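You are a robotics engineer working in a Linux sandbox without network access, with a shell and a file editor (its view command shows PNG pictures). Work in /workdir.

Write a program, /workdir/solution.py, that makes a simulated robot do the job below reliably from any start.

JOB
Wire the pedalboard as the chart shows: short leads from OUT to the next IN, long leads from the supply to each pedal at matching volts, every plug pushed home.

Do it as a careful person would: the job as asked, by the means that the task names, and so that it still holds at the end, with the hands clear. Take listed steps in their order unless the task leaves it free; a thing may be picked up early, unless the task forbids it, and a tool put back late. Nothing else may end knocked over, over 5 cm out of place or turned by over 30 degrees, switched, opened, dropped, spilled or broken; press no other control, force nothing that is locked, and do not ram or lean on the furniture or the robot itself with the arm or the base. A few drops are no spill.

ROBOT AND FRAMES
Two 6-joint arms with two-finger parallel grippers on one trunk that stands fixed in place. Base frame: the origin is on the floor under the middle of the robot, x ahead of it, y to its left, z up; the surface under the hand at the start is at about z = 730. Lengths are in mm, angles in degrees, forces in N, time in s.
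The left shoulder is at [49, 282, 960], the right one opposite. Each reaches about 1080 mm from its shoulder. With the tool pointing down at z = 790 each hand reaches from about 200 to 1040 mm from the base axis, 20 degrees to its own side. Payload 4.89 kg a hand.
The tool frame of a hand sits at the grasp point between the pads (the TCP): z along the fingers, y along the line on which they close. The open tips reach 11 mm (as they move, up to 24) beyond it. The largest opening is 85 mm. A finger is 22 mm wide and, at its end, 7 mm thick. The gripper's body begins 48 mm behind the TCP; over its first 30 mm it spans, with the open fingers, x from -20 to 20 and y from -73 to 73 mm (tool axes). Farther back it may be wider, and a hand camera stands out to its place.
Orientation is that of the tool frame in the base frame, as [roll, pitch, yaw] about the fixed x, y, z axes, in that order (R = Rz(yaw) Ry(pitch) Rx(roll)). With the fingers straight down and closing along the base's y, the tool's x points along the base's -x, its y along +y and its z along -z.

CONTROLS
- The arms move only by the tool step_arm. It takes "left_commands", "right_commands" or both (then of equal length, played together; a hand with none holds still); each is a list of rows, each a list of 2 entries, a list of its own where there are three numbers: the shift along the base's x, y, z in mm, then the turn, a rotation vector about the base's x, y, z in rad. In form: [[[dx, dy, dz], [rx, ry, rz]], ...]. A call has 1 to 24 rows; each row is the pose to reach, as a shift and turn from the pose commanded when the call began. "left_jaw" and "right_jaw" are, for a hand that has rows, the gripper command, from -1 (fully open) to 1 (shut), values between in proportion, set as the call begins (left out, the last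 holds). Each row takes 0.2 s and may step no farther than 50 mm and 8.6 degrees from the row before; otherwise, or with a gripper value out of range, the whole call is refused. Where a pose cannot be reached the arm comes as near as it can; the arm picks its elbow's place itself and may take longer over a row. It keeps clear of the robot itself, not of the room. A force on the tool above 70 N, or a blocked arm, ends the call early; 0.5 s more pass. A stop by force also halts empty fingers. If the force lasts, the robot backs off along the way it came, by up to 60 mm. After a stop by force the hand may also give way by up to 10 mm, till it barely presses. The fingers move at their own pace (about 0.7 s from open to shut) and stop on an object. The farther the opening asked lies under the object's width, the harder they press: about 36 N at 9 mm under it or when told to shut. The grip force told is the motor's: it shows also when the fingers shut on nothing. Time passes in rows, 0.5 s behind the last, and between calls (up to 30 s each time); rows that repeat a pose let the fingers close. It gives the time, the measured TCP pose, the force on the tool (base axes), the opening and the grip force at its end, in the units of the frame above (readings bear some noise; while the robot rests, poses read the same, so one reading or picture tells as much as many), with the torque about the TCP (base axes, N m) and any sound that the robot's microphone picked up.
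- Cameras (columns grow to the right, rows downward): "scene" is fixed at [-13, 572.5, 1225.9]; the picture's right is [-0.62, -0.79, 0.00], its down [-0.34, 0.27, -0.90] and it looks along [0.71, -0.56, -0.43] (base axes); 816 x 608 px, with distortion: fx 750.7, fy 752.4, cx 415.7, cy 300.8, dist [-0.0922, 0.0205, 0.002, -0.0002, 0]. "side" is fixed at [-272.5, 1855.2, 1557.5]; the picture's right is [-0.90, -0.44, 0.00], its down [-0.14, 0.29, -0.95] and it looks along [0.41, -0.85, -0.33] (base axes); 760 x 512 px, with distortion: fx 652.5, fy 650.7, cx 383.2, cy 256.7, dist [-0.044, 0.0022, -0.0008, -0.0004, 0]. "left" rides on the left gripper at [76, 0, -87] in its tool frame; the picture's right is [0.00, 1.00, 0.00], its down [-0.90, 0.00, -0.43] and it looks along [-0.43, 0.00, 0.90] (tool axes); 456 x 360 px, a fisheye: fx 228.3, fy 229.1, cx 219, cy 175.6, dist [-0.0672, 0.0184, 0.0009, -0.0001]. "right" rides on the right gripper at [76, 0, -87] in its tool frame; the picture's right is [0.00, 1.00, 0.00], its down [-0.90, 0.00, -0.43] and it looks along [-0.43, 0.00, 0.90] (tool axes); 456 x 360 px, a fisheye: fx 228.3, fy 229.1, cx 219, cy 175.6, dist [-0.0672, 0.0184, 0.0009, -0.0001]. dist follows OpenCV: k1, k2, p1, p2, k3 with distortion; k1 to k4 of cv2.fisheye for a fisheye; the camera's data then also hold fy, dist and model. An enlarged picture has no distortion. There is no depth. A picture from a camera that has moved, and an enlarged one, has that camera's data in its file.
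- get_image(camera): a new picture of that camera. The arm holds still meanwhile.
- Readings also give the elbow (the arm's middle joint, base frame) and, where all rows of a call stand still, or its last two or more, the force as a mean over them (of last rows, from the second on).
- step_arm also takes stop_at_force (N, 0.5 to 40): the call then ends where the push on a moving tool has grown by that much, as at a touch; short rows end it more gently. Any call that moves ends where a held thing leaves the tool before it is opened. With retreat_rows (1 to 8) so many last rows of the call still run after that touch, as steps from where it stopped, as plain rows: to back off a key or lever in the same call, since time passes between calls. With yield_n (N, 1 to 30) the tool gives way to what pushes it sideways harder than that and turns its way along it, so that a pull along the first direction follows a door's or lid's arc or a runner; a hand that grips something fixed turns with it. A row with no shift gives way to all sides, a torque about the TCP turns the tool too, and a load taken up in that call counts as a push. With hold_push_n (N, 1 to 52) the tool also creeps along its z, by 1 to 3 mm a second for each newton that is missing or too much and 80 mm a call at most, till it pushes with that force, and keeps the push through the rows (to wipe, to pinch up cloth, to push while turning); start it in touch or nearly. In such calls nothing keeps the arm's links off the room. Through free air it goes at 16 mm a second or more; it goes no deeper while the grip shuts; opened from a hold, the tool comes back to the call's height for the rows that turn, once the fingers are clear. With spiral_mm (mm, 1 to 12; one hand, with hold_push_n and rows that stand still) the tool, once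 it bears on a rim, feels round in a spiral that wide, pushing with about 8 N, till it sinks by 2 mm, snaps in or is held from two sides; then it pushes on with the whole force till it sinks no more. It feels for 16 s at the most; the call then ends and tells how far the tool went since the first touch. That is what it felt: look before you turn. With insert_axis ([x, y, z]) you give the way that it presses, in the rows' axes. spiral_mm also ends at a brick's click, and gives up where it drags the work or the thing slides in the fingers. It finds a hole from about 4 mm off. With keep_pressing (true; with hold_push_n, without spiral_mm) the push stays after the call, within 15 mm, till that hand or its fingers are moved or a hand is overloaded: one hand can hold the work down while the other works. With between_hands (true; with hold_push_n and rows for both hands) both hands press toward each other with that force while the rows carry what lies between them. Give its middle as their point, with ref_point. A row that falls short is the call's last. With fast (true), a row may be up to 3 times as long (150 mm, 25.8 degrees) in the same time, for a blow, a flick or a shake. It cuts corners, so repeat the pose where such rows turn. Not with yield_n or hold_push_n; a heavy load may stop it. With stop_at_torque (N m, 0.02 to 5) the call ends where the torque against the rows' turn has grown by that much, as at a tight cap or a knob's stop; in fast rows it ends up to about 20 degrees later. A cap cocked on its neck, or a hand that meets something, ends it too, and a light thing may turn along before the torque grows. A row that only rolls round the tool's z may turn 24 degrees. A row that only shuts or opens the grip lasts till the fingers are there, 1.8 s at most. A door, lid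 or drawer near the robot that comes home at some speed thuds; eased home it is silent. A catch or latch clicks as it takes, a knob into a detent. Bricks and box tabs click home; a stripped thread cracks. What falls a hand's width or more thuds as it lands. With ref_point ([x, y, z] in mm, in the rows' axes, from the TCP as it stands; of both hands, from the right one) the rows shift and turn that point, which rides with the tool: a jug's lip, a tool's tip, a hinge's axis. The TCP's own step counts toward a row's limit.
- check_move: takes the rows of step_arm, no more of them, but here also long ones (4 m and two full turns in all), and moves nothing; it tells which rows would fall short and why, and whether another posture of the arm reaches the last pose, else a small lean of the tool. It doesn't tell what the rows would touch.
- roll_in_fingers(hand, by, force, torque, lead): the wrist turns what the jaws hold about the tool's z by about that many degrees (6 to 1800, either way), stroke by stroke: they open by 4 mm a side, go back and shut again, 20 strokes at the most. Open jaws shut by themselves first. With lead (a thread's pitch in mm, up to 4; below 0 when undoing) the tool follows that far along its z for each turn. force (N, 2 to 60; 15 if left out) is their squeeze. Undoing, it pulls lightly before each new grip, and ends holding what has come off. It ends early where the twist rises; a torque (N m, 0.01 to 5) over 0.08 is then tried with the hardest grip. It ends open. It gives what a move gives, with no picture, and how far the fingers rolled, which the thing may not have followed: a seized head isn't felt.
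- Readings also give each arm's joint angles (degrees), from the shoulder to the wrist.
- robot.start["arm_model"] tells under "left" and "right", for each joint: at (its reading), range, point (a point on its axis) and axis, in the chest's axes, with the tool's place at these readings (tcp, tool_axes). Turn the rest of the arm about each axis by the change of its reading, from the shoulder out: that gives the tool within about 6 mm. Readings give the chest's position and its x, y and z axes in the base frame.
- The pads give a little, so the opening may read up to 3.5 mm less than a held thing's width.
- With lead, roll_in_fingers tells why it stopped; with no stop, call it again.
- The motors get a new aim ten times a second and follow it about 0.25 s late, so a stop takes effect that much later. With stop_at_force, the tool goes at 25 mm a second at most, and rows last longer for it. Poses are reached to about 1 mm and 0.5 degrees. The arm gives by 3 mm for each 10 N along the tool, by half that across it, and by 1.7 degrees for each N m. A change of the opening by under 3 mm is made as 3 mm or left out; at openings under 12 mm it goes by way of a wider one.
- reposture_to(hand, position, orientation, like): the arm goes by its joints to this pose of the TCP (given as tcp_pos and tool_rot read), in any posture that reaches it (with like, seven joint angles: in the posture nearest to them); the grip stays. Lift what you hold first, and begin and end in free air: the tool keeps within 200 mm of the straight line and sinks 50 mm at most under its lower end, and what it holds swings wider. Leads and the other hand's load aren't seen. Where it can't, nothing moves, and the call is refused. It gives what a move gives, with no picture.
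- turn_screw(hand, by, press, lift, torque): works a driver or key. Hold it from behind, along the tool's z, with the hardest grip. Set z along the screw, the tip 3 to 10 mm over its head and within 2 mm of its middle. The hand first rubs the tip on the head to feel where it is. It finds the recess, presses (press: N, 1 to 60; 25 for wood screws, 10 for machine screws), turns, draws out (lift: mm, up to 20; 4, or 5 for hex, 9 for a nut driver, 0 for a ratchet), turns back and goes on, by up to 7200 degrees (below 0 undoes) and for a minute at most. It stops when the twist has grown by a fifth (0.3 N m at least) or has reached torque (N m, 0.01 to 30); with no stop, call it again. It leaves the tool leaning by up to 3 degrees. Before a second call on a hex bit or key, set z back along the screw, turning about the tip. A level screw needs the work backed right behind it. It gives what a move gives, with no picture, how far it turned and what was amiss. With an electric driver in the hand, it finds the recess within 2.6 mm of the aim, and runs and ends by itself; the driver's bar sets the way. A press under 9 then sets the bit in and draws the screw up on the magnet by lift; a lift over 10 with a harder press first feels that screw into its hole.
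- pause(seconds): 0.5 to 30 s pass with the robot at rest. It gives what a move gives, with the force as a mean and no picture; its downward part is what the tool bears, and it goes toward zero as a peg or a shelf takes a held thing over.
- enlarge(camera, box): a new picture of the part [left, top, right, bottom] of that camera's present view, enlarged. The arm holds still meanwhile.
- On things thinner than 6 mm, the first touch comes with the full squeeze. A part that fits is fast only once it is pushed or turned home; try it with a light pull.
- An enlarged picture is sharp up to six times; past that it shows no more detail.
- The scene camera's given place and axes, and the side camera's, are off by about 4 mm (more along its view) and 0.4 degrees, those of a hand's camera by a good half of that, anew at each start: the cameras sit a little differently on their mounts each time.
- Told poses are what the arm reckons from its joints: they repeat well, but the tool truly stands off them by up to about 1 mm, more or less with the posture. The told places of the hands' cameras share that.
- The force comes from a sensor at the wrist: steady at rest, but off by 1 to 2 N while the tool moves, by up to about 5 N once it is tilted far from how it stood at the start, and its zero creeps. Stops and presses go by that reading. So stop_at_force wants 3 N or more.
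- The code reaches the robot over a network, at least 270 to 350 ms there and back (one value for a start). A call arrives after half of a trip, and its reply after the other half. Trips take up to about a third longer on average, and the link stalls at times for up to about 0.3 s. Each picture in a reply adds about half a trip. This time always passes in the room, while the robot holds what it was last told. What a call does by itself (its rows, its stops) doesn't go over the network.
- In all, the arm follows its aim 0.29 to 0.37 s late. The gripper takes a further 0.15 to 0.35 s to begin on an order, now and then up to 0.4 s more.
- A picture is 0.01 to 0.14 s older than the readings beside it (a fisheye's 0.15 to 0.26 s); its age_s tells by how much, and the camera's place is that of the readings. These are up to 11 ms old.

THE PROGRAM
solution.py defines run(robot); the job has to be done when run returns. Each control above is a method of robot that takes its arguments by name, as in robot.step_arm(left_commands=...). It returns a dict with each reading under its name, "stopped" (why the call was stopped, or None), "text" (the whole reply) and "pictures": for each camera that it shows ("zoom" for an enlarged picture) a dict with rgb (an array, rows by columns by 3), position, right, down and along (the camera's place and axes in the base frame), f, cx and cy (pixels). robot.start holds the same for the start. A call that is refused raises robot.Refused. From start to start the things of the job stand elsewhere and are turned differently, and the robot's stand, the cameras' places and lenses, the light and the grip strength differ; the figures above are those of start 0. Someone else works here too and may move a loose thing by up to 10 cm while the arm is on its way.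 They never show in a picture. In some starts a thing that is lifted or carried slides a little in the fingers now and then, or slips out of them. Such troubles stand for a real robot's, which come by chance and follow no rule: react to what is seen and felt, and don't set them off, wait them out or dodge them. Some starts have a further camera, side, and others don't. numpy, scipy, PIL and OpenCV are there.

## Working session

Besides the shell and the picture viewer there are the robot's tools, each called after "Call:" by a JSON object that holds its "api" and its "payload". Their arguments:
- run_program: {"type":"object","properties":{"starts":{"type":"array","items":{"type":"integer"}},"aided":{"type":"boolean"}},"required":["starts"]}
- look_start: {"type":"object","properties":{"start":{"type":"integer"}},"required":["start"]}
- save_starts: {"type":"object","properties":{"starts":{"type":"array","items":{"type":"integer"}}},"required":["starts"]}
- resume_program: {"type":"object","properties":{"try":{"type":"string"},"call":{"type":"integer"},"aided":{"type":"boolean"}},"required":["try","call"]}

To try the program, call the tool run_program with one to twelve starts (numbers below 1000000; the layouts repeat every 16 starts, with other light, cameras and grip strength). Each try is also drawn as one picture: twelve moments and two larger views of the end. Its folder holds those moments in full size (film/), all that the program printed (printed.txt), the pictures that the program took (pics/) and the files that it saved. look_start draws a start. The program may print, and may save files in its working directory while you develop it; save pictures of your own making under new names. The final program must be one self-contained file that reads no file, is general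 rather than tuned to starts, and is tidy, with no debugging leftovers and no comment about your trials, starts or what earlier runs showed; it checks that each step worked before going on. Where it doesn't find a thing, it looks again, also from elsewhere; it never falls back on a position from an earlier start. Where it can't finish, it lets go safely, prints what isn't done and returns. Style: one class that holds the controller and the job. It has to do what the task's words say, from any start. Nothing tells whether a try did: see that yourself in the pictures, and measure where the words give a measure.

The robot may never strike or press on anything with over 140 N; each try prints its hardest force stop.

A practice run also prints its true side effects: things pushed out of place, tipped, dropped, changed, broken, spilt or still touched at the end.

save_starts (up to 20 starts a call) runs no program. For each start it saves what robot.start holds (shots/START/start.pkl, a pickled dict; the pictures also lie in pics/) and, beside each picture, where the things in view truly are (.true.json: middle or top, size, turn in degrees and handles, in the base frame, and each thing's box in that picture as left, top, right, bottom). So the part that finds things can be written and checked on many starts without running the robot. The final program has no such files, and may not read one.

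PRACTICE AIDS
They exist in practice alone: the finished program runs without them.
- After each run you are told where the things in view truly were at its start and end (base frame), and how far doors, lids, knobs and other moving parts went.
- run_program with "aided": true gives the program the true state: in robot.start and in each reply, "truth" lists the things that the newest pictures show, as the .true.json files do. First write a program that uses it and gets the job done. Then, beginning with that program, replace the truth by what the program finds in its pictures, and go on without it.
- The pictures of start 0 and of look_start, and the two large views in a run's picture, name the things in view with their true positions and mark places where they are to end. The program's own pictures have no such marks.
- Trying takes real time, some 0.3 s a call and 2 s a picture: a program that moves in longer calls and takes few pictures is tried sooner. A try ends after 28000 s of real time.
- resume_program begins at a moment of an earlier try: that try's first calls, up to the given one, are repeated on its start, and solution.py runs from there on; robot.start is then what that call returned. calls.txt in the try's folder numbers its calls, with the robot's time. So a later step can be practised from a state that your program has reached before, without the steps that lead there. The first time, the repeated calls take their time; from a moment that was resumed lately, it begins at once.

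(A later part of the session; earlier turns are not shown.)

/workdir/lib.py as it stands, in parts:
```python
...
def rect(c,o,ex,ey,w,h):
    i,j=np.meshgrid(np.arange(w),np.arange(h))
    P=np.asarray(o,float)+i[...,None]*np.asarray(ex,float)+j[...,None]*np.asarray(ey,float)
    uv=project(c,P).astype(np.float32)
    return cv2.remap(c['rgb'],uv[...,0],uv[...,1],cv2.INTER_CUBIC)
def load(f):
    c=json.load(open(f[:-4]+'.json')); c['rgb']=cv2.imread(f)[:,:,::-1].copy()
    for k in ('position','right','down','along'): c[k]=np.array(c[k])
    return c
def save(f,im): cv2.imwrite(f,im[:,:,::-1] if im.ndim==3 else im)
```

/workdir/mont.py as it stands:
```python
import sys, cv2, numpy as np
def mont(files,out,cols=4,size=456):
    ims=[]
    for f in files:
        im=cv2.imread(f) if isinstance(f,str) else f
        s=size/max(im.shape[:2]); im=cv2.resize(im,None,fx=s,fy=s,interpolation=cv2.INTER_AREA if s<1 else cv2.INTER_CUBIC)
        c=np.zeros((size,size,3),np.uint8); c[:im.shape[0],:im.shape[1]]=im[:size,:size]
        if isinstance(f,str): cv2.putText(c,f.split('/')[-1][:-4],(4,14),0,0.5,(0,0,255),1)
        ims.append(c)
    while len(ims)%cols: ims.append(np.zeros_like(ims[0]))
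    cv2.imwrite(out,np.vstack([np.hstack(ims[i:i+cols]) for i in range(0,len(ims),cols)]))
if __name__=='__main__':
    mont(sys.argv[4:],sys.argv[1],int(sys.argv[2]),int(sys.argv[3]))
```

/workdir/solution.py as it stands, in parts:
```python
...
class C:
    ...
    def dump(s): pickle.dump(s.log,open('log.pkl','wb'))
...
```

View /workdir/v/m2.png

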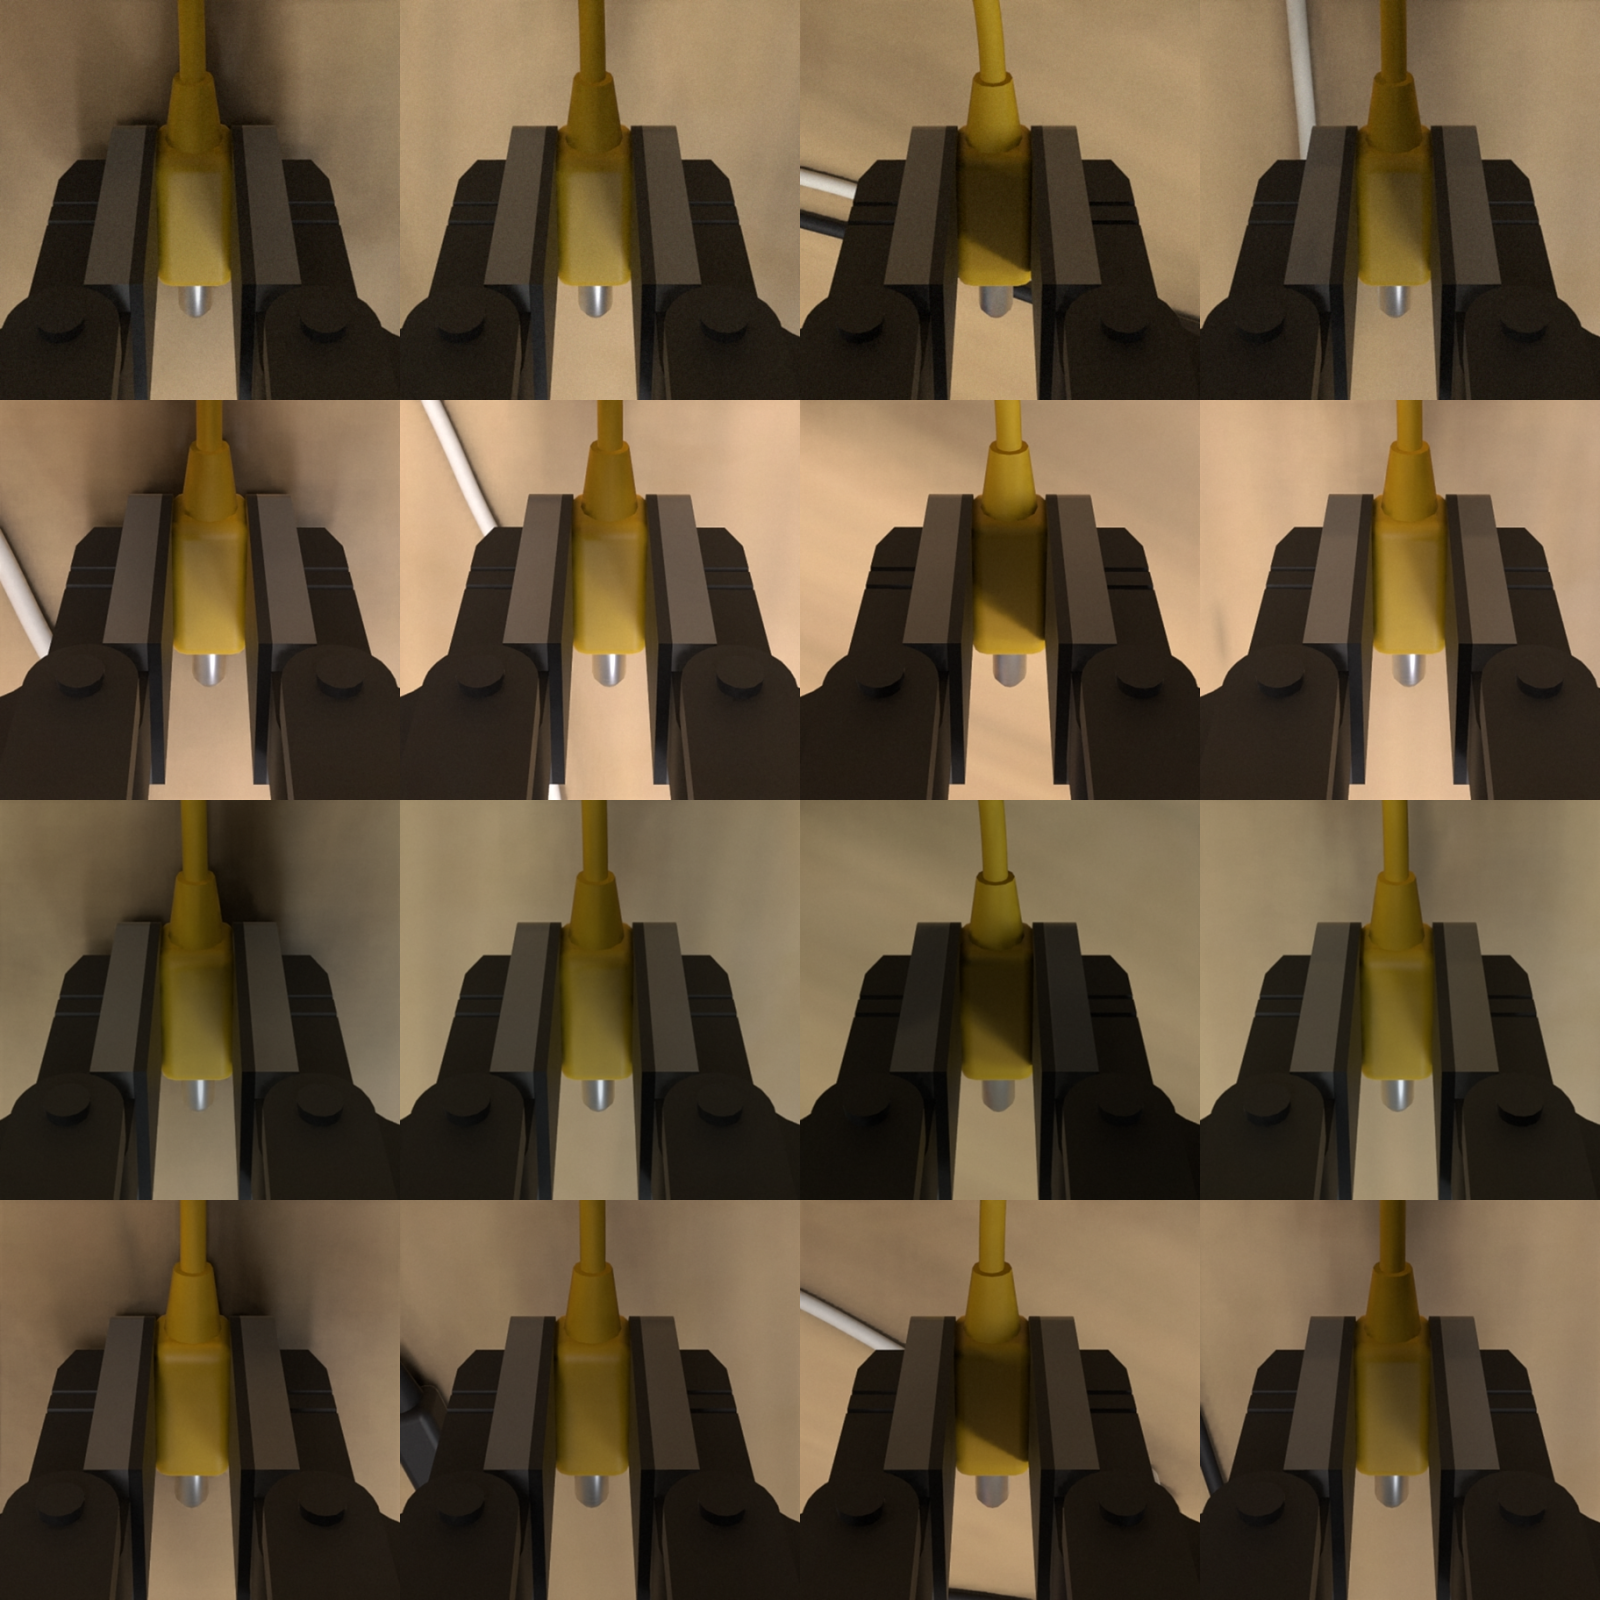

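View /workdir/v/m3.png

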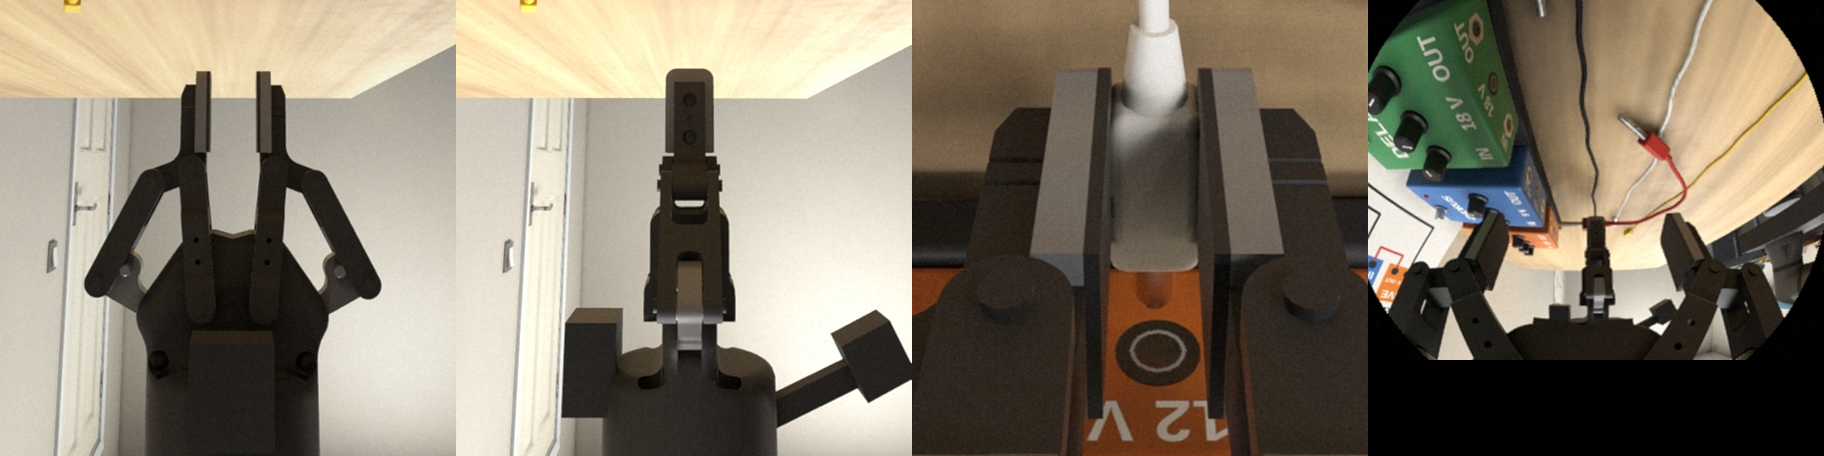

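```bash
cd /workdir
cat > core.py <<'E'
import cv2
import numpy as np
from scipy.spatial.transform import Rotation

HANDS = ("left", "right")
SIDE = {"left": 1.0, "right": -1.0}


def tool_axes(yaw, pitch=0.0):
    """Tool frame with the fingers down, facing along yaw; pitch > 0 dips its front."""
    turn = Rotation.from_euler("yz", [pitch, yaw], degrees=True).as_matrix()
    return turn @ np.diag([-1.0, 1.0, -1.0])


def project(picture, points):
    """Pixels of points of the base frame."""
    offset = np.asarray(points, float) - picture["position"]
    x, y, z = (offset @ picture[axis] for axis in ("right", "down", "along"))
    if picture.get("model") == "fisheye":
        radius = np.hypot(x, y) + 1e-9
        angle = np.arctan2(radius, z)
        scale = angle * np.polyval([*picture["dist"][::-1], 1.0], angle ** 2) / radius
    else:
        scale = 1.0 / np.maximum(z, 1e-3)
    return np.stack([picture["cx"] + picture["f"] * x * scale,
                     picture["cy"] + picture.get("fy", picture["f"]) * y * scale], -1)


class Core:
    def __init__(self, robot):
        self.robot = robot
        self.reply = robot.start
        self.mount = {hand: np.zeros(6) for hand in HANDS}
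        self.lens = {}
        for hand in HANDS:
            place, axes = self.pose(hand)
            picture = robot.start["pictures"][hand]
            self.lens[hand] = dict(picture, position=(picture["position"] - place) @ axes,
                                   **{k: picture[k] @ axes for k in ("right", "down", "along")})

    def pose(self, hand):
        axes = Rotation.from_euler("xyz", self.reply[hand + "_tool_rot"], degrees=True)
        return np.array(self.reply[hand + "_tcp_pos"]), axes.as_matrix()

    def state(self, hand):
        place, axes = self.pose(hand)
        yaw = np.degrees(np.arctan2(-axes[0, 1], axes[1, 1]))
        joints = self.reply[hand + "_joint angles"]
        yaw += 360 * np.round((joints[-1] - joints[0] - yaw) / 360) * 0
        return np.array([*place, yaw, np.degrees(np.arcsin(axes[2, 0]))])

    def rows(self, hand, states):
        place, axes = self.pose(hand)
        return [[(s[:3] - place).tolist(),
                 Rotation.from_matrix(tool_axes(*s[3:]) @ axes.T).as_rotvec().tolist()] for s in states]

    def move(self, paths, gap=None, step=40.0, rest=1, **options):
        tracks = {}
        for hand, path in paths.items():
            track = [self.state(hand)]
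            for goal in path:
                goal = np.r_[goal, 0.0, 0.0][:5]
                change = goal - track[-1]
                count = max(np.linalg.norm(change[:3]) / step, np.linalg.norm(change[3:]) / 7.5, 1)
                track += list(np.linspace(track[-1], goal, int(np.ceil(count)) + 1)[1:])
            tracks[hand] = track[1:]
        length = max(map(len, tracks.values()))
        for first in range(0, length, 20):
            count = min(20, length - first)
            for hand, track in tracks.items():
                states = [track[min(first + min(i, count - 1), len(track) - 1)] for i in range(count + rest)]
                options[hand + "_commands"] = self.rows(hand, states)
                if gap is not None:
                    options[hand + "_jaw"] = 1.0 - 2.0 * gap / 85.0
            self.reply = self.robot.step_arm(**options)
            if self.reply["stopped"]:
                break
        return self.reply["stopped"]

    def look(self, hand, point=None, half=None):
        place, axes = self.pose(hand)
        if point is None:
            self.reply = self.robot.get_image(camera=hand)
            picture = self.reply["pictures"][hand]
        else:
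            height, width = self.lens[hand]["rgb"].shape[:2]
            u, v = project(self.lens[hand], (np.asarray(point) - place) @ axes)
            u, v = int(np.clip(u, half, width - half)), int(np.clip(v, half, height - half))
            self.reply = self.robot.enlarge(camera=hand, box=[u - half, v - half, u + half, v + half])
            picture = self.reply["pictures"]["zoom"]
        return picture
E
cat > e1.py <<'E'
import pickle
def LOG(*a):
    with open('log.txt','a') as f: print(*a,file=f)
class Dev(Core):
    log=[]; tag=''
    def look(s,hand,*a,**k):
        p=super().look(hand,*a,**k)
        s.log.append(dict(cam=hand,tag=s.tag,pic=p,truth=s.reply.get('truth'),last={k:v for k,v in s.reply.items() if k not in('pictures','text','truth')}))
        return p
    def move(s,paths,**k):
        o=super().move(paths,**k); r=s.reply
        for h in paths: LOG(h,np.round(paths[h][-1],1),'->',s.state(h).round(1),'F',r[h+'_force'],'gap',r[h+'_finger_gap'],'J',r[h+'_joint angles'],o)
        return o
def run(robot):
    c=Dev(robot)
    ch=[t for t in robot.start['truth'] if 'chart' in t['name']][0]; LOG(ch)
    face,y0=ch['centre'][0]-229,ch['centre'][1]+80
    c.move({h:[(520,230*SIDE[h],1020,0,-18)] for h in HANDS},gap=85)
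    c.tag='first'
    for h in HANDS: c.look(h); LOG(c.state(h).round(2))
    c.move({h:[(400,230*SIDE[h],830,0,15)] for h in HANDS})
    c.tag='open'
    for h in HANDS:
        p,R=c.pose(h)
        for s in (-1,1): c.look(h,p+R@[0,46*s,-5],50)
    c.move({h:[(400,230*SIDE[h],830,0,15)] for h in HANDS},gap=20,rest=4)
    c.tag='narrow'
    for h in HANDS:
        p,R=c.pose(h); c.look(h,p+R@[0,0,5],50)
    for h in HANDS:
        x=face-370
        c.move({h:[(x,230*SIDE[h],770)]})
        c.move({h:[(x,230*SIDE[h],745)]},step=2,stop_at_force=4)
        c.move({h:[(x,230*SIDE[h],900)]})
    Y={'left':y0+190,'right':y0-250}
    c.move({h:[(face-130,Y[h],985)] for h in HANDS},gap=85)
    c.tag='survey'
    for h in HANDS:
        c.look(h)
        for s in (-1,1): c.look(h,[face-160,Y[h]+s*130,730],115)
    c.tag='socket'
    for h,o in (('left','right'),('right','left')):
        ys=[120,0,-120,-254][::int(SIDE[h])]
        c.move({o:[(380,380*SIDE[o],1000)]})
        for y in ys:
            if np.hypot(face-60-60,y0+y-420*SIDE[h])>900: continue
            c.move({h:[(face-55,y0+y,810)]})
            c.look(h,[face,y0+y,771],70)
        c.move({h:[(face-100,c.state(h)[1],950)]})
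    pickle.dump(c.log,open('log.pkl','wb'))
E
cat core.py e1.py > solution.py; python3 -c "
import pickle,json
for s in range(16):
    T={t['name']+str(t['centre']):t for c in ('left','right','scene') for t in json.load(open(f'shots/{s}/pics/000_{c}.true.json'))['things']}.values()
    ch=[t for t in T if 'chart' in t['name']][0]; f,y=ch['centre'][0]-229,ch['centre'][1]+80
    d=pickle.load(open(f'shots/{s}/start.pkl','rb'))
    print(s,f,y,min(t['foot_top_z'][0] for t in T if 'plug' in t['name']),' '.join(t['name'][0]+'(%d,%d)'%(t['centre'][0]-f,t['centre'][1]-y) for t in sorted(T,key=lambda t:(t['name'],-t['centre'][1])) if 'plug' in t['name']))
"
```

```text
Traceback (most recent call last):
  File "<string>", line 5, in <module>
    ch=[t for t in T if 'chart' in t['name']][0]; f,y=ch['centre'][0]-229,ch['centre'][1]+80
       ~~~~~~~~~~~~~~~~~~~~~~~~~~~~~~~~~~~~~~^^^
IndexError: list index out of range
```

Call:
{"api": "run_program", "payload": {"starts": [17], "aided": true}}

```text
start 17: the program crashed; ended at 2 s after 2 calls; force stops 0; side effects: none; picture: runs/007_start17/film.png
truly, at the start (base frame, mm): red patch lead middle [666.0, 234.0, 733.0]; red patch plug middle [680.0, 351.0, 737.0], turned 89.0 degrees; red patch plug middle [653.0, 117.0, 737.0], turned 88.0 degrees; purple patch lead middle [666.0, -191.0, 733.0]; purple patch plug middle [645.0, -75.0, 737.0], turned 105.0 degrees; purple patch plug middle [686.0, -307.0, 737.0], turned 106.0 degrees; black power lead middle [578.0, -57.0, 732.0]; black power plug middle [551.0, 187.0, 736.0], turned 97.0 degrees; black power plug middle [606.0, -301.0, 736.0], turned 86.0 degrees; white power lead middle [555.0, 53.0, 732.0]; white power plug middle [557.0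, 299.0, 736.0], turned 31.0 degrees; white power plug middle [552.0, -193.0, 736.0], turned 86.0 degrees; yellow power lead middle [531.0, -123.0, 732.0]; yellow power plug middle [501.0, 120.0, 736.0], turned 99.0 degrees; yellow power plug middle [560.0, -367.0, 736.0], turned 109.0 degrees; wiring chart middle [903.0, 81.0, 863.0], turned -89.0 degrees
truly, at the end (base frame, mm): red patch lead middle [666.0, 234.0, 733.0]; red patch plug middle [680.0, 351.0, 737.0], turned 89.0 degrees; red patch plug middle [653.0, 117.0, 737.0], turned 88.0 degrees; purple patch lead middle [666.0, -191.0, 733.0]; purple patch plug middle [645.0, -75.0, 737.0], turned 105.0 degrees; purple patch plug middle [686.0, -307.0, 737.0], turned 106.0 degrees; black power lead middle [578.0, -57.0, 732.0]; black power plug middle [551.0, 187.0, 736.0], turned 97.0 degrees; black power plug middle [606.0, -301.0, 736.0], turned 86.0 degrees; white power lead middle [555.0, 53.0, 732.0]; white power plug middle [557.0, 299.0, 736.0], turned 31.0 degrees; white power plug middle [552.0, -193.0, 736.0], turned 86.0 degrees; yellow power lead middle [531.0, -123.0, 732.0]; yellow power plug middle [501.0, 120.0, 736.0], turned 99.0 degrees; yellow power plug middle [560.0, -367.0, 736.0], turned 109.0 degrees
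Traceback (most recent call last):
  File "solution.py", line 111, in run
    for h in HANDS: c.look(h); LOG(c.state(h).round(2))
                                   ~~~~~~~^^^
  File "solution.py", line 46, in state
    place, axes = self.pose(hand)
                  ~~~~~~~~~^^^^^^
  File "solution.py", line 42, in pose
    axes = Rotation.from_euler("xyz", self.reply[hand + "_tool_rot"], degrees=True)
                                      ~~~~~~~~~~^^^^^^^^^^^^^^^^^^^^
KeyError: 'left_tool_rot'
```

```bash
cd /workdir; python3 - <<'E'
s=open('core.py').read()
s=s.replace('''            self.reply = self.robot.get_image(camera=hand)
            picture = self.reply["pictures"][hand]''','''            picture = self.robot.get_image(camera=hand)["pictures"][hand]''')
s=s.replace('''            self.reply = self.robot.enlarge(camera=hand, box=[u - half, v - half, u + half, v + half])
            picture = self.reply["pictures"]["zoom"]''','''            box = [u - half, v - half, u + half, v + half]
            picture = self.robot.enlarge(camera=hand, box=box)["pictures"]["zoom"]''')
open('core.py','w').write(s)
s=open('e1.py').read()
s=s.replace('''class Dev(Core):''','''class Spy:
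    def __init__(s,r): s.r=r; s.start=r.start; s.truth=r.start.get('truth'); s.Refused=r.Refused
    def __getattr__(s,n):
        def f(**k):
            o=getattr(s.r,n)(**k)
            if o.get('truth'): s.truth=o['truth']
            return o
        return f
class Dev(Core):''').replace("s.reply.get('truth')","s.robot.truth").replace("c=Dev(robot)","c=Dev(Spy(robot))")
s=s.replace('''    ch=[t for t in robot.start['truth'] if 'chart' in t['name']][0]; LOG(ch)
    face,y0=ch['centre'][0]-229,ch['centre'][1]+80
''','').replace('''    c.move({h:[(400,230*SIDE[h],830,0,15)] for h in HANDS})
''','''    ch=[t for t in robot.start['truth']+c.log[0]['truth']+c.log[1]['truth'] if 'chart' in t['name']][0]; LOG(ch)
    face,y0=ch['centre'][0]-229,ch['centre'][1]+80
    c.move({h:[(400,230*SIDE[h],830,0,15)] for h in HANDS})
''')
open('e1.py','w').write(s)
E
cat core.py e1.py > solution.py; python3 -c "
import pickle,json,glob
for s in range(16):
    T={t['name']+str(t['centre']):t for c in glob.glob(f'shots/{s}/pics/*.true.json') for t in json.load(open(c))['things']}.values()
    ch=[t for t in T if 'chart' in t['name']]
    if not ch: print(s,'no chart'); continue
    ch=ch[0]; f,y=ch['centre'][0]-229,ch['centre'][1]+80
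    print(s,f,y,min(t['foot_top_z'][0] for t in T if 'plug' in t['name']),' '.join(t['name'][0]+'(%d,%d)'%(t['centre'][0]-f,t['centre'][1]-y) for t in sorted(T,key=lambda t:(t['name'],-t['centre'][1])) if 'plug' in t['name']))
"
```

```text
0 no chart
1 674.0 161.0 730.0 b(-123,26) b(-68,-462) p(-29,-236) p(12,-468) r(6,190) r(-21,-44) w(-117,138) w(-122,-354) y(-173,-41) y(-114,-528)
2 no chart
3 772.0 0.0 730.0 b(-123,162) b(-19,-318) p(-72,-158) p(17,-376) r(-14,262) r(-52,29) w(-88,234) w(-78,-253) y(-203,199) y(-159,-290)
4 no chart
5 no chart
6 677.0 110.0 730.0 b(-108,248) b(-23,-236) p(-61,-138) p(-50,-373) r(-40,243) r(-32,7) w(-134,48) w(-174,-442) y(-152,209) y(-235,-275)
7 722.0 100.0 729.0 b(-7,100) b(-47,-388) p(-68,-171) p(11,-393) r(4,240) r(-72,16) w(-71,294) w(-9,-191) y(-168,81) y(-252,-403)
8 no chart
9 no chart
10 722.0 100.0 730.0 b(-97,37) b(-106,-454) p(-67,-102) p(-35,-336) r(-52,101) r(-18,-132) w(-86,249) w(-16,-234) y(-164,156) y(-132,-335)
11 no chart
12 722.0 100.0 729.0 b(-86,168) b(-28,-320) p(-23,-142) p(-65,-374) r(-31,251) r(-11,16) w(-148,259) w(-136,-227) y(-126,190) y(-165,-299)
13 722.0 100.0 730.0 b(-100,73) b(27,-401) p(-91,-60) p(-38,-290) r(-46,159) r(-24,-76) w(-29,74) w(-21,-415) y(-161,198) y(-172,-293)
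14 no chart
15 672.0 100.0 728.0 b(-40,175) b(-98,-312) p(-107,-102) p(-43,-328) r(54,314) r(-37,96) w(-62,262) w(-11,-227) y(-194,38) y(-124,-448)
```

Call:
{"api": "run_program", "payload": {"starts": [17], "aided": true}}

```text
start 17: the program ran to its end; ended at 59 s after 44 calls; force stops 0; side effects: none; picture: runs/008_start17/film.png
truly, at the start (base frame, mm): red patch lead middle [666.0, 234.0, 733.0]; red patch plug middle [680.0, 351.0, 737.0], turned 89.0 degrees; red patch plug middle [653.0, 117.0, 737.0], turned 88.0 degrees; purple patch lead middle [666.0, -191.0, 733.0]; purple patch plug middle [645.0, -75.0, 737.0], turned 105.0 degrees; purple patch plug middle [686.0, -307.0, 737.0], turned 106.0 degrees; black power lead middle [578.0, -57.0, 732.0]; black power plug middle [551.0, 187.0, 736.0], turned 97.0 degrees; black power plug middle [606.0, -301.0, 736.0], turned 86.0 degrees; white power lead middle [555.0, 53.0, 732.0]; white power plug middle [557.0, 299.0, 736.0], turned 31.0 degrees; white power plug middle [552.0, -193.0, 736.0], turned 86.0 degrees; yellow power lead middle [531.0, -123.0, 732.0]; yellow power plug middle [501.0, 120.0, 736.0], turned 99.0 degrees; yellow power plug middle [560.0, -367.0, 736.0], turned 109.0 degrees; wiring chart middle [903.0, 81.0, 863.0], turned -89.0 degrees
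truly, at the end (base frame, mm): red patch lead middle [666.0, 234.0, 733.0]; red patch plug middle [680.0, 351.0, 737.0], turned 89.0 degrees; red patch plug middle [653.0, 117.0, 737.0], turned 88.0 degrees; purple patch lead middle [666.0, -191.0, 733.0]; purple patch plug middle [645.0, -75.0, 737.0], turned 105.0 degrees; purple patch plug middle [686.0, -307.0, 737.0], turned 106.0 degrees; black power lead middle [578.0, -57.0, 732.0]; black power plug middle [551.0, 187.0, 736.0], turned 97.0 degrees; black power plug middle [606.0, -301.0, 736.0], turned 86.0 degrees; white power lead middle [555.0, 53.0, 732.0]; white power plug middle [557.0, 299.0, 736.0], turned 31.0 degrees; white power plug middle [552.0, -193.0, 736.0], turned 86.0 degrees; yellow power lead middle [531.0, -123.0, 732.0]; yellow power plug middle [501.0, 120.0, 736.0], turned 99.0 degrees; yellow power plug middle [560.0, -367.0, 736.0], turned 109.0 degrees; wiring chart middle [903.0, 81.0, 863.0], turned -89.0 degrees
```

```bash
cd /workdir; cut -c1-200 runs/008_start17/log.txt | head -24; python3 -c "
import pickle
from mont import mont
L=pickle.load(open('runs/008_start17/log.pkl','rb'))
print([(l['tag'],l['cam'][0]) for l in L])
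mont([L[i]['pic']['rgb'][:,:,::-1].copy() for i in (0,1,2,3,6,8,9,10,14,15,17,18)],'v/m1.png',4,400)"
```

```text
left [ 520.  230. 1020.    0.  -18.] -> [ 519.9  230.2 1019.9    0.   -17.9] F [-0.1, 0.3, 0.4] gap 85.1 J [8.0, -5.9, 0.0, 120.4, 132.3, 92.3, 7.7] None
right [ 520. -230. 1020.    0.  -18.] -> [ 520.  -230.1 1020.1    0.   -18.1] F [0.1, -0.6, -0.1] gap 85.1 J [8.1, -5.9, 0.0, 120.6, 132.6, 92.6, 7.8] None
[ 5.1990e+02  2.3020e+02  1.0199e+03  4.0000e-02 -1.7900e+01]
[ 520.  -230.1 1020.1    0.   -18.1]
{'name': 'wiring chart', 'centre': [903.0, 81.0, 863.0], 'size': [420.0, 183.0, 265.0], 'yaw': -89.0, 'tilt': 0, 'foot_top_z': [730.0, 995.0]}
left [400. 230. 830.   0.  15.] -> [ 3.997e+02  2.297e+02  8.304e+02 -1.000e-01  1.480e+01] F [0.6, -0.4, -0.3] gap 85.1 J [7.9, 8.7, 0.0, 129.2, 123.2, 88.1, 7.5] None
right [ 400. -230.  830.    0.   15.] -> [ 3.995e+02 -2.298e+02  8.299e+02 -1.000e-01  1.490e+01] F [0.0, -0.1, 0.0] gap 85.1 J [7.8, 8.8, 0.0, 129.1, 123.0, 88.1, 7.6] None
left [400. 230. 830.   0.  15.] -> [ 4.004e+02  2.305e+02  8.303e+02 -1.000e-01  1.510e+01] F [1.0, -0.3, -0.3] gap 20.3 J [7.5, 8.7, 0.0, 129.1, 122.9, 87.8, 7.1] None
right [ 400. -230.  830.    0.   15.] -> [ 400.5 -230.3  830.     0.    15.3] F [0.5, -0.1, -0.4] gap 19.5 J [7.5, 8.9, 0.0, 128.9, 122.6, 87.8, 7.2] None
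left [304. 230. 770.] -> [303.8 229.5 769.5   0.    0. ] F [0.0, -0.6, -0.1] gap 20.3 J [12.5, 6.9, 0.0, 154.0, 160.8, 90.1, 12.5] None
left [304. 230. 745.] -> [ 3.041e+02  2.299e+02  7.541e+02 -0.000e+00  1.000e-01] F [-0.2, -0.1, 0.1] gap 20.3 J [12.4, 11.5, 0.0, 154.5, 165.8, 90.1, 12.4] stopped in row 10 (left hand): the force on
left [304. 230. 900.] -> [ 3.034e+02  2.297e+02  8.994e+02 -0.000e+00  1.000e-01] F [0.0, 0.0, -0.3] gap 20.3 J [12.4, -20.3, 0.0, 143.9, 123.5, 90.1, 12.4] None
right [ 304. -230.  770.] -> [ 3.034e+02 -2.302e+02  7.703e+02  0.000e+00 -1.000e-01] F [0.3, -0.7, 0.0] gap 19.5 J [12.2, 6.5, 0.0, 154.2, 160.9, 90.0, 12.2] None
right [ 304. -230.  745.] -> [ 304.  -229.9  754.2    0.     0. ] F [0.0, -1.0, 0.7] gap 19.5 J [12.2, 11.4, 0.0, 154.6, 166.1, 90.0, 12.2] stopped in row 11 (right hand): the force on the tool change
right [ 304. -230.  900.] -> [ 3.038e+02 -2.296e+02  9.000e+02  0.000e+00 -1.000e-01] F [0.0, -0.9, -0.4] gap 19.5 J [12.2, -20.5, 0.0, 143.9, 123.6, 89.9, 12.2] None
left [544. 351. 985.] -> [5.441e+02 3.509e+02 9.854e+02 0.000e+00 3.000e-01] F [0.0, -0.2, -0.2] gap 84.8 J [-7.8, 1.7, 0.0, 111.9, 113.3, 89.9, -7.9] None
right [544. -89. 985.] -> [544.8 -89.6 984.9  -0.    0. ] F [-0.6, -0.6, -0.6] gap 85.1 J [21.2, 14.6, 0.0, 96.9, 111.4, 90.2, 21.2] None
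right [ 380. -380. 1000.] -> [ 3.799e+02 -3.796e+02  9.994e+02 -0.000e+00  4.000e-01] F [0.6, -0.2, -0.5] gap 85.1 J [-17.4, -25.7, 0.0, 130.6, 104.5, 89.9, -17.4] None
left [619. 281. 810.] -> [618.5 281.2 809.4   0.    0. ] F [-0.2, -0.1, 0.0] gap 84.8 J [0.5, 27.0, 0.0, 110.2, 137.2, 90.0, 0.5] None
left [619. 161. 810.] -> [ 6.193e+02  1.614e+02  8.106e+02  0.000e+00 -1.000e-01] F [-0.1, 0.0, -0.2] gap 84.8 J [12.3, 31.0, 0.0, 102.9, 134.0, 90.1, 12.3] None
left [619.  41. 810.] -> [ 6.185e+02  4.050e+01  8.099e+02  0.000e+00 -1.000e-01] F [0.7, -0.3, -0.1] gap 84.8 J [22.8, 37.2, 0.0, 91.8, 129.1, 90.1, 22.8] None
left [619. -93. 810.] -> [ 6.190e+02 -9.310e+01  8.098e+02  0.000e+00 -1.000e-01] F [-0.2, 0.1, -0.2] gap 84.8 J [32.4, 46.7, 0.0, 73.9, 120.6, 90.1, 32.4] None
left [574.  -93.1 950. ] -> [ 5.741e+02 -9.220e+01  9.501e+02  0.000e+00  1.000e-01] F [0.2, -0.5, -0.6] gap 84.8 J [34.2, 34.3, 0.0, 73.5, 107.8, 89.7, 34.2] None
left [ 380.  380. 1000.] -> [ 3.800e+02  3.788e+02  1.000e+03 -0.000e+00 -2.000e-01] F [0.1, -0.3, -0.3] gap 84.8 J [-17.3, -26.0, 0.0, 130.9, 105.0, 89.8, -17.3] None
[('first', 'l'), ('first', 'r'), ('open', 'l'), ('open', 'l'), ('open', 'r'), ('open', 'r'), ('narrow', 'l'), ('narrow', 'r'), ('survey', 'l'), ('survey', 'l'), ('survey', 'l'), ('survey', 'r'), ('survey', 'r'), ('survey', 'r'), ('socket', 'l'), ('socket', 'l'), ('socket', 'l'), ('socket', 'l'), ('socket', 'r'), ('socket', 'r'), ('socket', 'r'), ('socket', 'r')]
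```

View /workdir/v/m1.png

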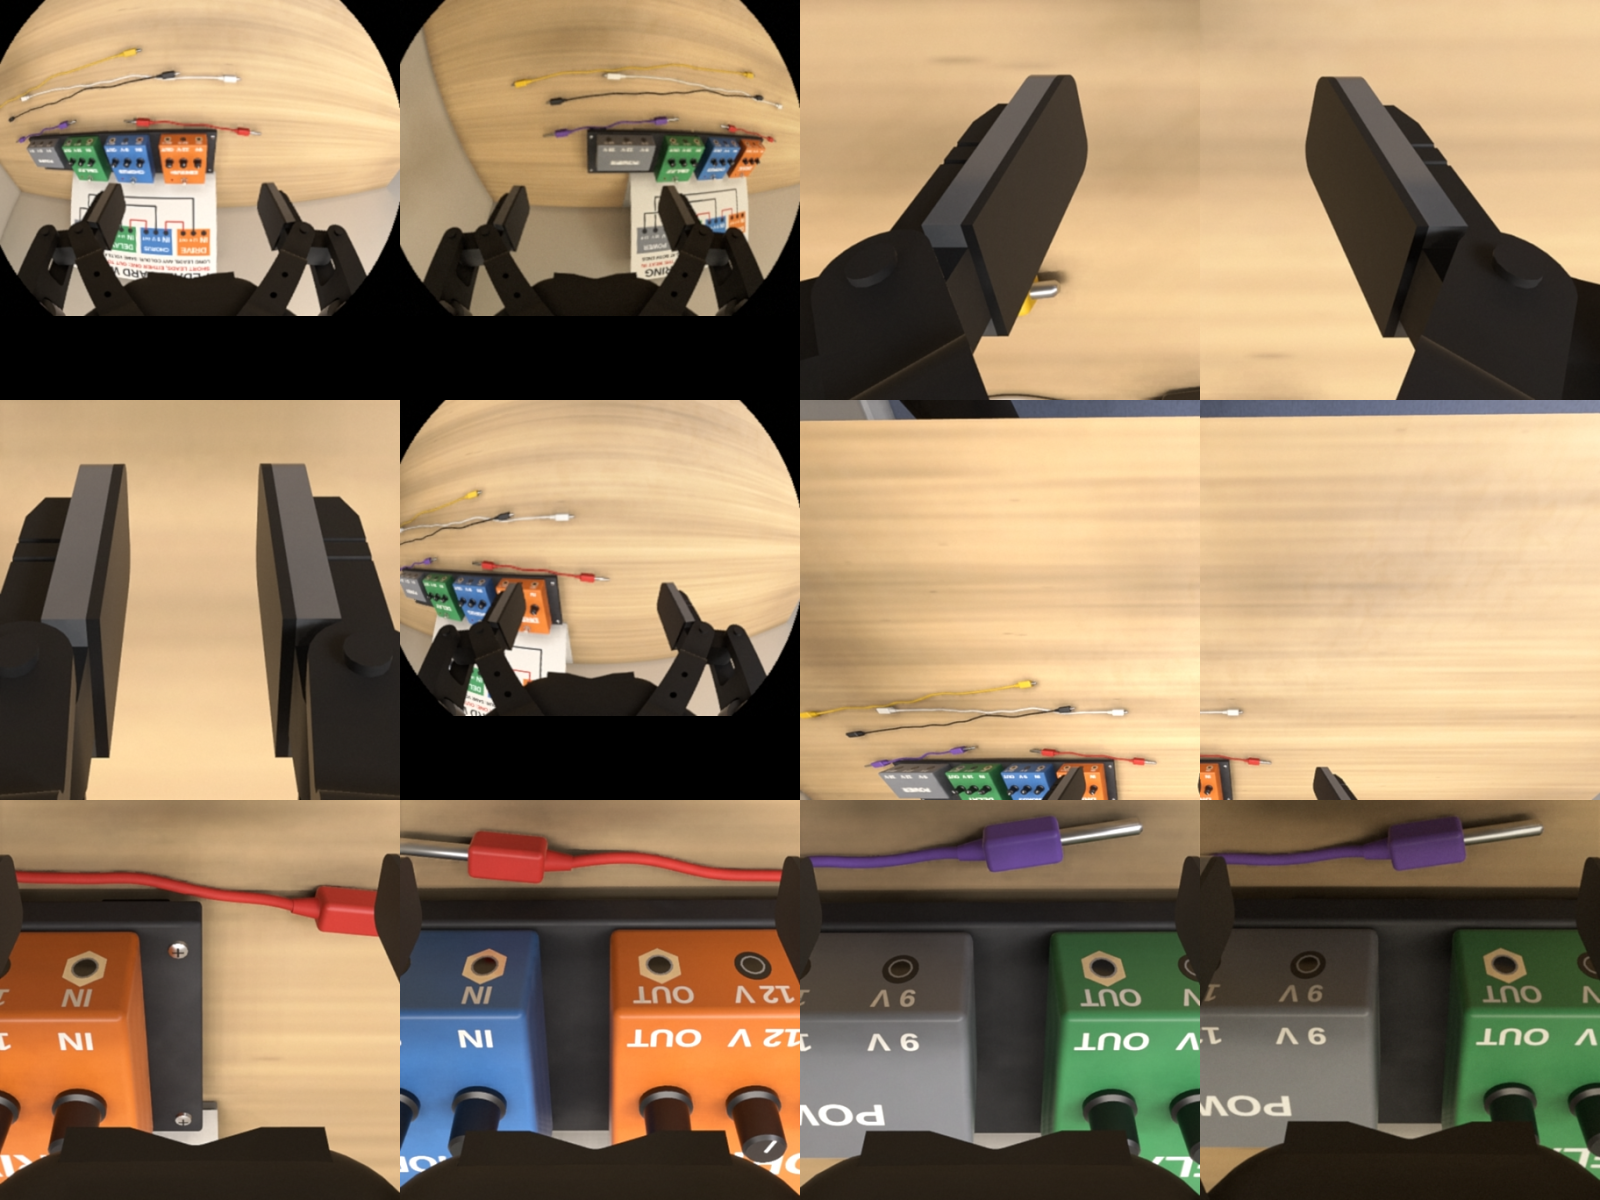

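```bash
cd /workdir; cat > t6.py <<'E'
import pickle,sys
from core import *
from lib import rect,save
L=pickle.load(open('runs/008_start17/log.pkl','rb'))
for i in (2,6,9,10,14): p=L[i]['pic']; print(i,{k:np.round(v,2) for k,v in p.items() if k not in('rgb','model')},p['rgb'].shape)
a=rect(L[0]['pic'],[900,400,789],[0,-1,0],[-1,0,0],700,300); b=rect(L[1]['pic'],[900,400,789],[0,-1,0],[-1,0,0],700,300)
c=rect(L[9]['pic'],[720,450,738],[0,-1,0],[-1,0,0],700,300); d=rect(L[8]['pic'],[720,450,738],[0,-1,0],[-1,0,0],700,300)
save('v/a.png',np.vstack([np.hstack([a,b]),np.hstack([c,d])]))
E
python3 t6.py
```

```text
2 {'position': array([349.5, 229. , 934.1]), 'right': array([0., 1., 0.]), 'down': array([ 0.98, -0.  ,  0.19]), 'along': array([ 0.19,  0.  , -0.98]), 'f': np.float64(704.8), 'cx': np.float64(577.7), 'cy': np.float64(-24.4), 'age_s': np.float64(0.22)} (456, 456, 3)
6 {'position': array([350.7, 230.5, 934.3]), 'right': array([ 0.,  1., -0.]), 'down': array([ 0.98, -0.  ,  0.18]), 'along': array([ 0.18, -0.  , -0.98]), 'f': np.float64(933.4), 'cx': np.float64(223.0), 'cy': np.float64(-14.2), 'age_s': np.float64(0.2)} (456, 456, 3)
9 {'position': array([ 469.8,  350.3, 1073.1]), 'right': array([-0.,  1., -0.]), 'down': array([0.9 , 0.  , 0.43]), 'along': array([ 0.43, -0.  , -0.9 ]), 'f': np.float64(182.1), 'cx': np.float64(390.2), 'cy': np.float64(390.2), 'age_s': np.float64(0.2)} (456, 456, 3)
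10 {'position': array([ 469.8,  350.2, 1073.1]), 'right': array([ 0.,  1., -0.]), 'down': array([0.9 , 0.  , 0.43]), 'along': array([ 0.43, -0.  , -0.9 ]), 'f': np.float64(182.1), 'cx': np.float64(65.4), 'cy': np.float64(390.2), 'age_s': np.float64(0.23)} (456, 456, 3)
14 {'position': array([543.4, 280.4, 896.8]), 'right': array([-0.,  1., -0.]), 'down': array([0.9 , 0.  , 0.43]), 'along': array([ 0.43,  0.  , -0.9 ]), 'f': np.float64(573.0), 'cx': np.float64(227.8), 'cy': np.float64(-26.1), 'age_s': np.float64(0.21)} (456, 456, 3)
```

View /workdir/v/a.png

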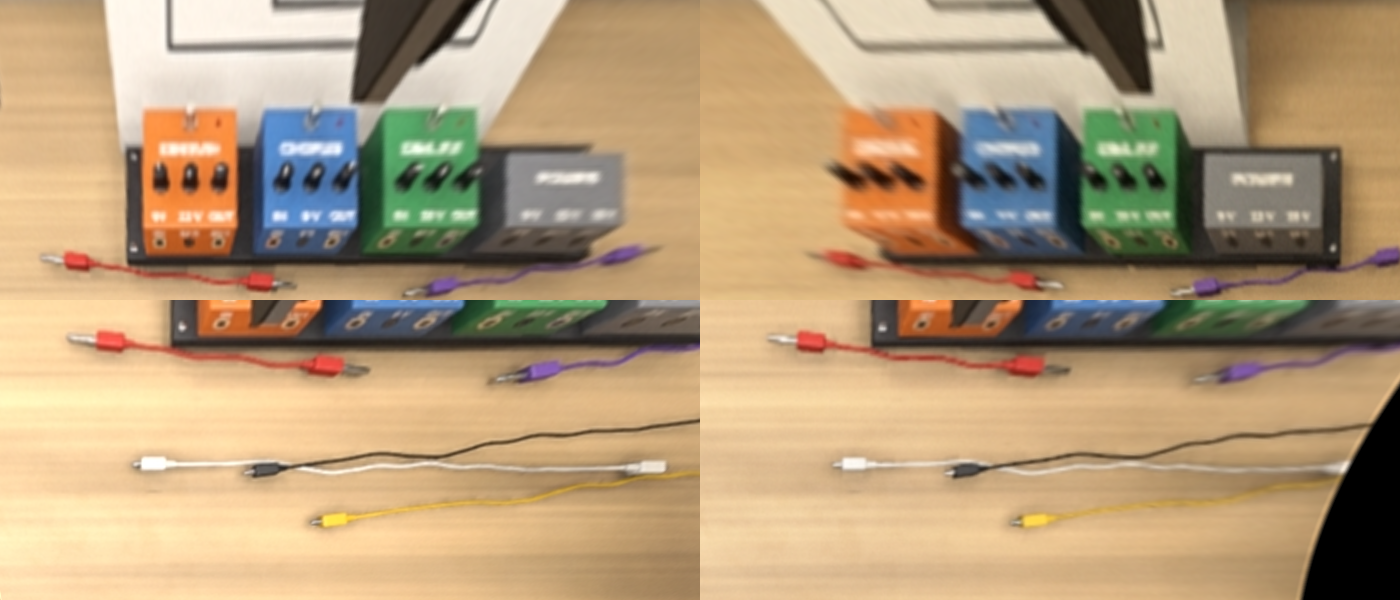

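```bash
cd /workdir; cat > t7.py <<'E'
import pickle,sys,json,glob
from core import *
from lib import rect,save
np.set_printoptions(precision=2,suppress=True,linewidth=170)
def plugs(truth):
    out=[]
    for t in truth:
        if t['name'].endswith('plug'):
            col=t['name'].split()[0]; lead=[l for l in truth if l['name'].startswith(col) and l['name'].endswith('lead')]
            if not lead: continue
            c=np.array(t['centre']); ends=np.array(lead[0]['corners']); d=c-ends[np.argmin(np.linalg.norm(ends-c,axis=1))]; d/=np.linalg.norm(d)
            out.append((col,c-(10 if 'patch' in t['name'] else 0)*d,d))
    return out
if __name__=='__main__':
  D={}
  for s in range(1,13):
    L=pickle.load(open(f'runs/005_start{s}/log.pkl','rb')); row=[]
    for i in (0,1,3,4,6,7,8,9,10):
        if i>=len(L): continue
        p=L[i]['pic']; im=p['rgb']; row.append(np.median(im[60:180,130:330].reshape(-1,3),0).astype(int))
        for col,c,d in plugs(L[i]['truth']):
            c=c+[0,0,6]; uv=project(p,c)
            if uv.min()<40 or uv[0]>416 or uv[1]>(200 if i in(0,3) else 416): continue
            if np.hypot(*(c-p['position'])[:2])>330: continue
            q=rect(p,c+[-40,-40,0],[1,0,0],[0,1,0],81,81).astype(float)+4
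            bg=np.median(q.reshape(-1,3),0); f=np.median(q[38:43,38:43].reshape(-1,3),0); l=np.log(f/bg)
            D.setdefault(col,[]).append([l[0]-l[1],l[2]-l[1],l[1]])
    print(s,*[str(r) for r in row[:7]])
  for k,v in D.items(): print(k,len(v)); print(np.percentile(v,[2,10,50,90,98],axis=0).T)
E
python3 t7.py
```

```text
1 [209 176 135] [172 143 104] [164 121  85] [157 110  73] [136 114  84] [160 135  99] [141 113  85]
2 [243 204 162] [214 175 134] [177 144 110] [151 119  87] [135 110  86] [182 152 119] [147 109  86]
3 [189 168 131] [161 140 104] [235 201 150] [188 156 113] [149 130  98] [133 116  87] [129 107  81]
4 [220 186 143] [185 154 112] [160 136 101] [110  89  63] [154 127  95] [159 133 100] [146 119  90]
5 [255 224 175] [206 170 126] [195 171 131] [141 120  88] [189 158 119] [205 171 130] [176 142 107]
6 [165 136 107] [158 130  96] [164 137 108] [137 109  79] [135 110  84] [140 117  89] [137 103  80]
7 [224 187 142] [198 163 118] [171 143 105] [137 110  78] [136 109  83] [172 143 106] [158 121  91]
8 [225 183 139] [181 145 104] [153 121  86] [124  95  65] [160 127  94] [183 148 109] [158 111  84]
9 [235 199 153] [187 156 112] [173 146 109] [134 109  79] [167 140 104] [173 146 111] [169 132 101]
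10 [211 186 153] [173 151 117] [162 140 107] [134 113  84] [136 117  93] [165 145 115] [122  98  79]
11 [184 154 122] [169 140 105] [179 140 103] [128  96  68] [135 110  84] [136 112  87] [116  80  63]
12 [172 149 118] [147 125  95] [147 131 105] [104  92  71] [134 114  89] [129 110  86] [108  87  68]
red 46
[[ 0.56  0.58  0.68  0.77  0.82]
 [-0.02  0.1   0.16  0.2   0.21]
 [-0.82 -0.7  -0.61 -0.38  0.02]]
purple 40
[[ 0.07  0.08  0.12  0.16  0.21]
 [ 0.6   0.67  0.79  0.88  0.89]
 [-0.55 -0.52 -0.42 -0.34 -0.21]]
black 46
[[-0.2  -0.17 -0.13 -0.06 -0.02]
 [ 0.07  0.18  0.24  0.28  0.36]
 [-1.04 -0.96 -0.73 -0.57 -0.3 ]]
white 40
[[-0.17 -0.16 -0.14 -0.12 -0.07]
 [ 0.13  0.18  0.22  0.24  0.26]
 [ 0.16  0.2   0.3   0.43  0.56]]
yellow 60
[[-0.04 -0.01  0.03  0.04  0.05]
 [-1.01 -0.89 -0.62 -0.46 -0.43]
 [ 0.02  0.07  0.15  0.22  0.44]]
```

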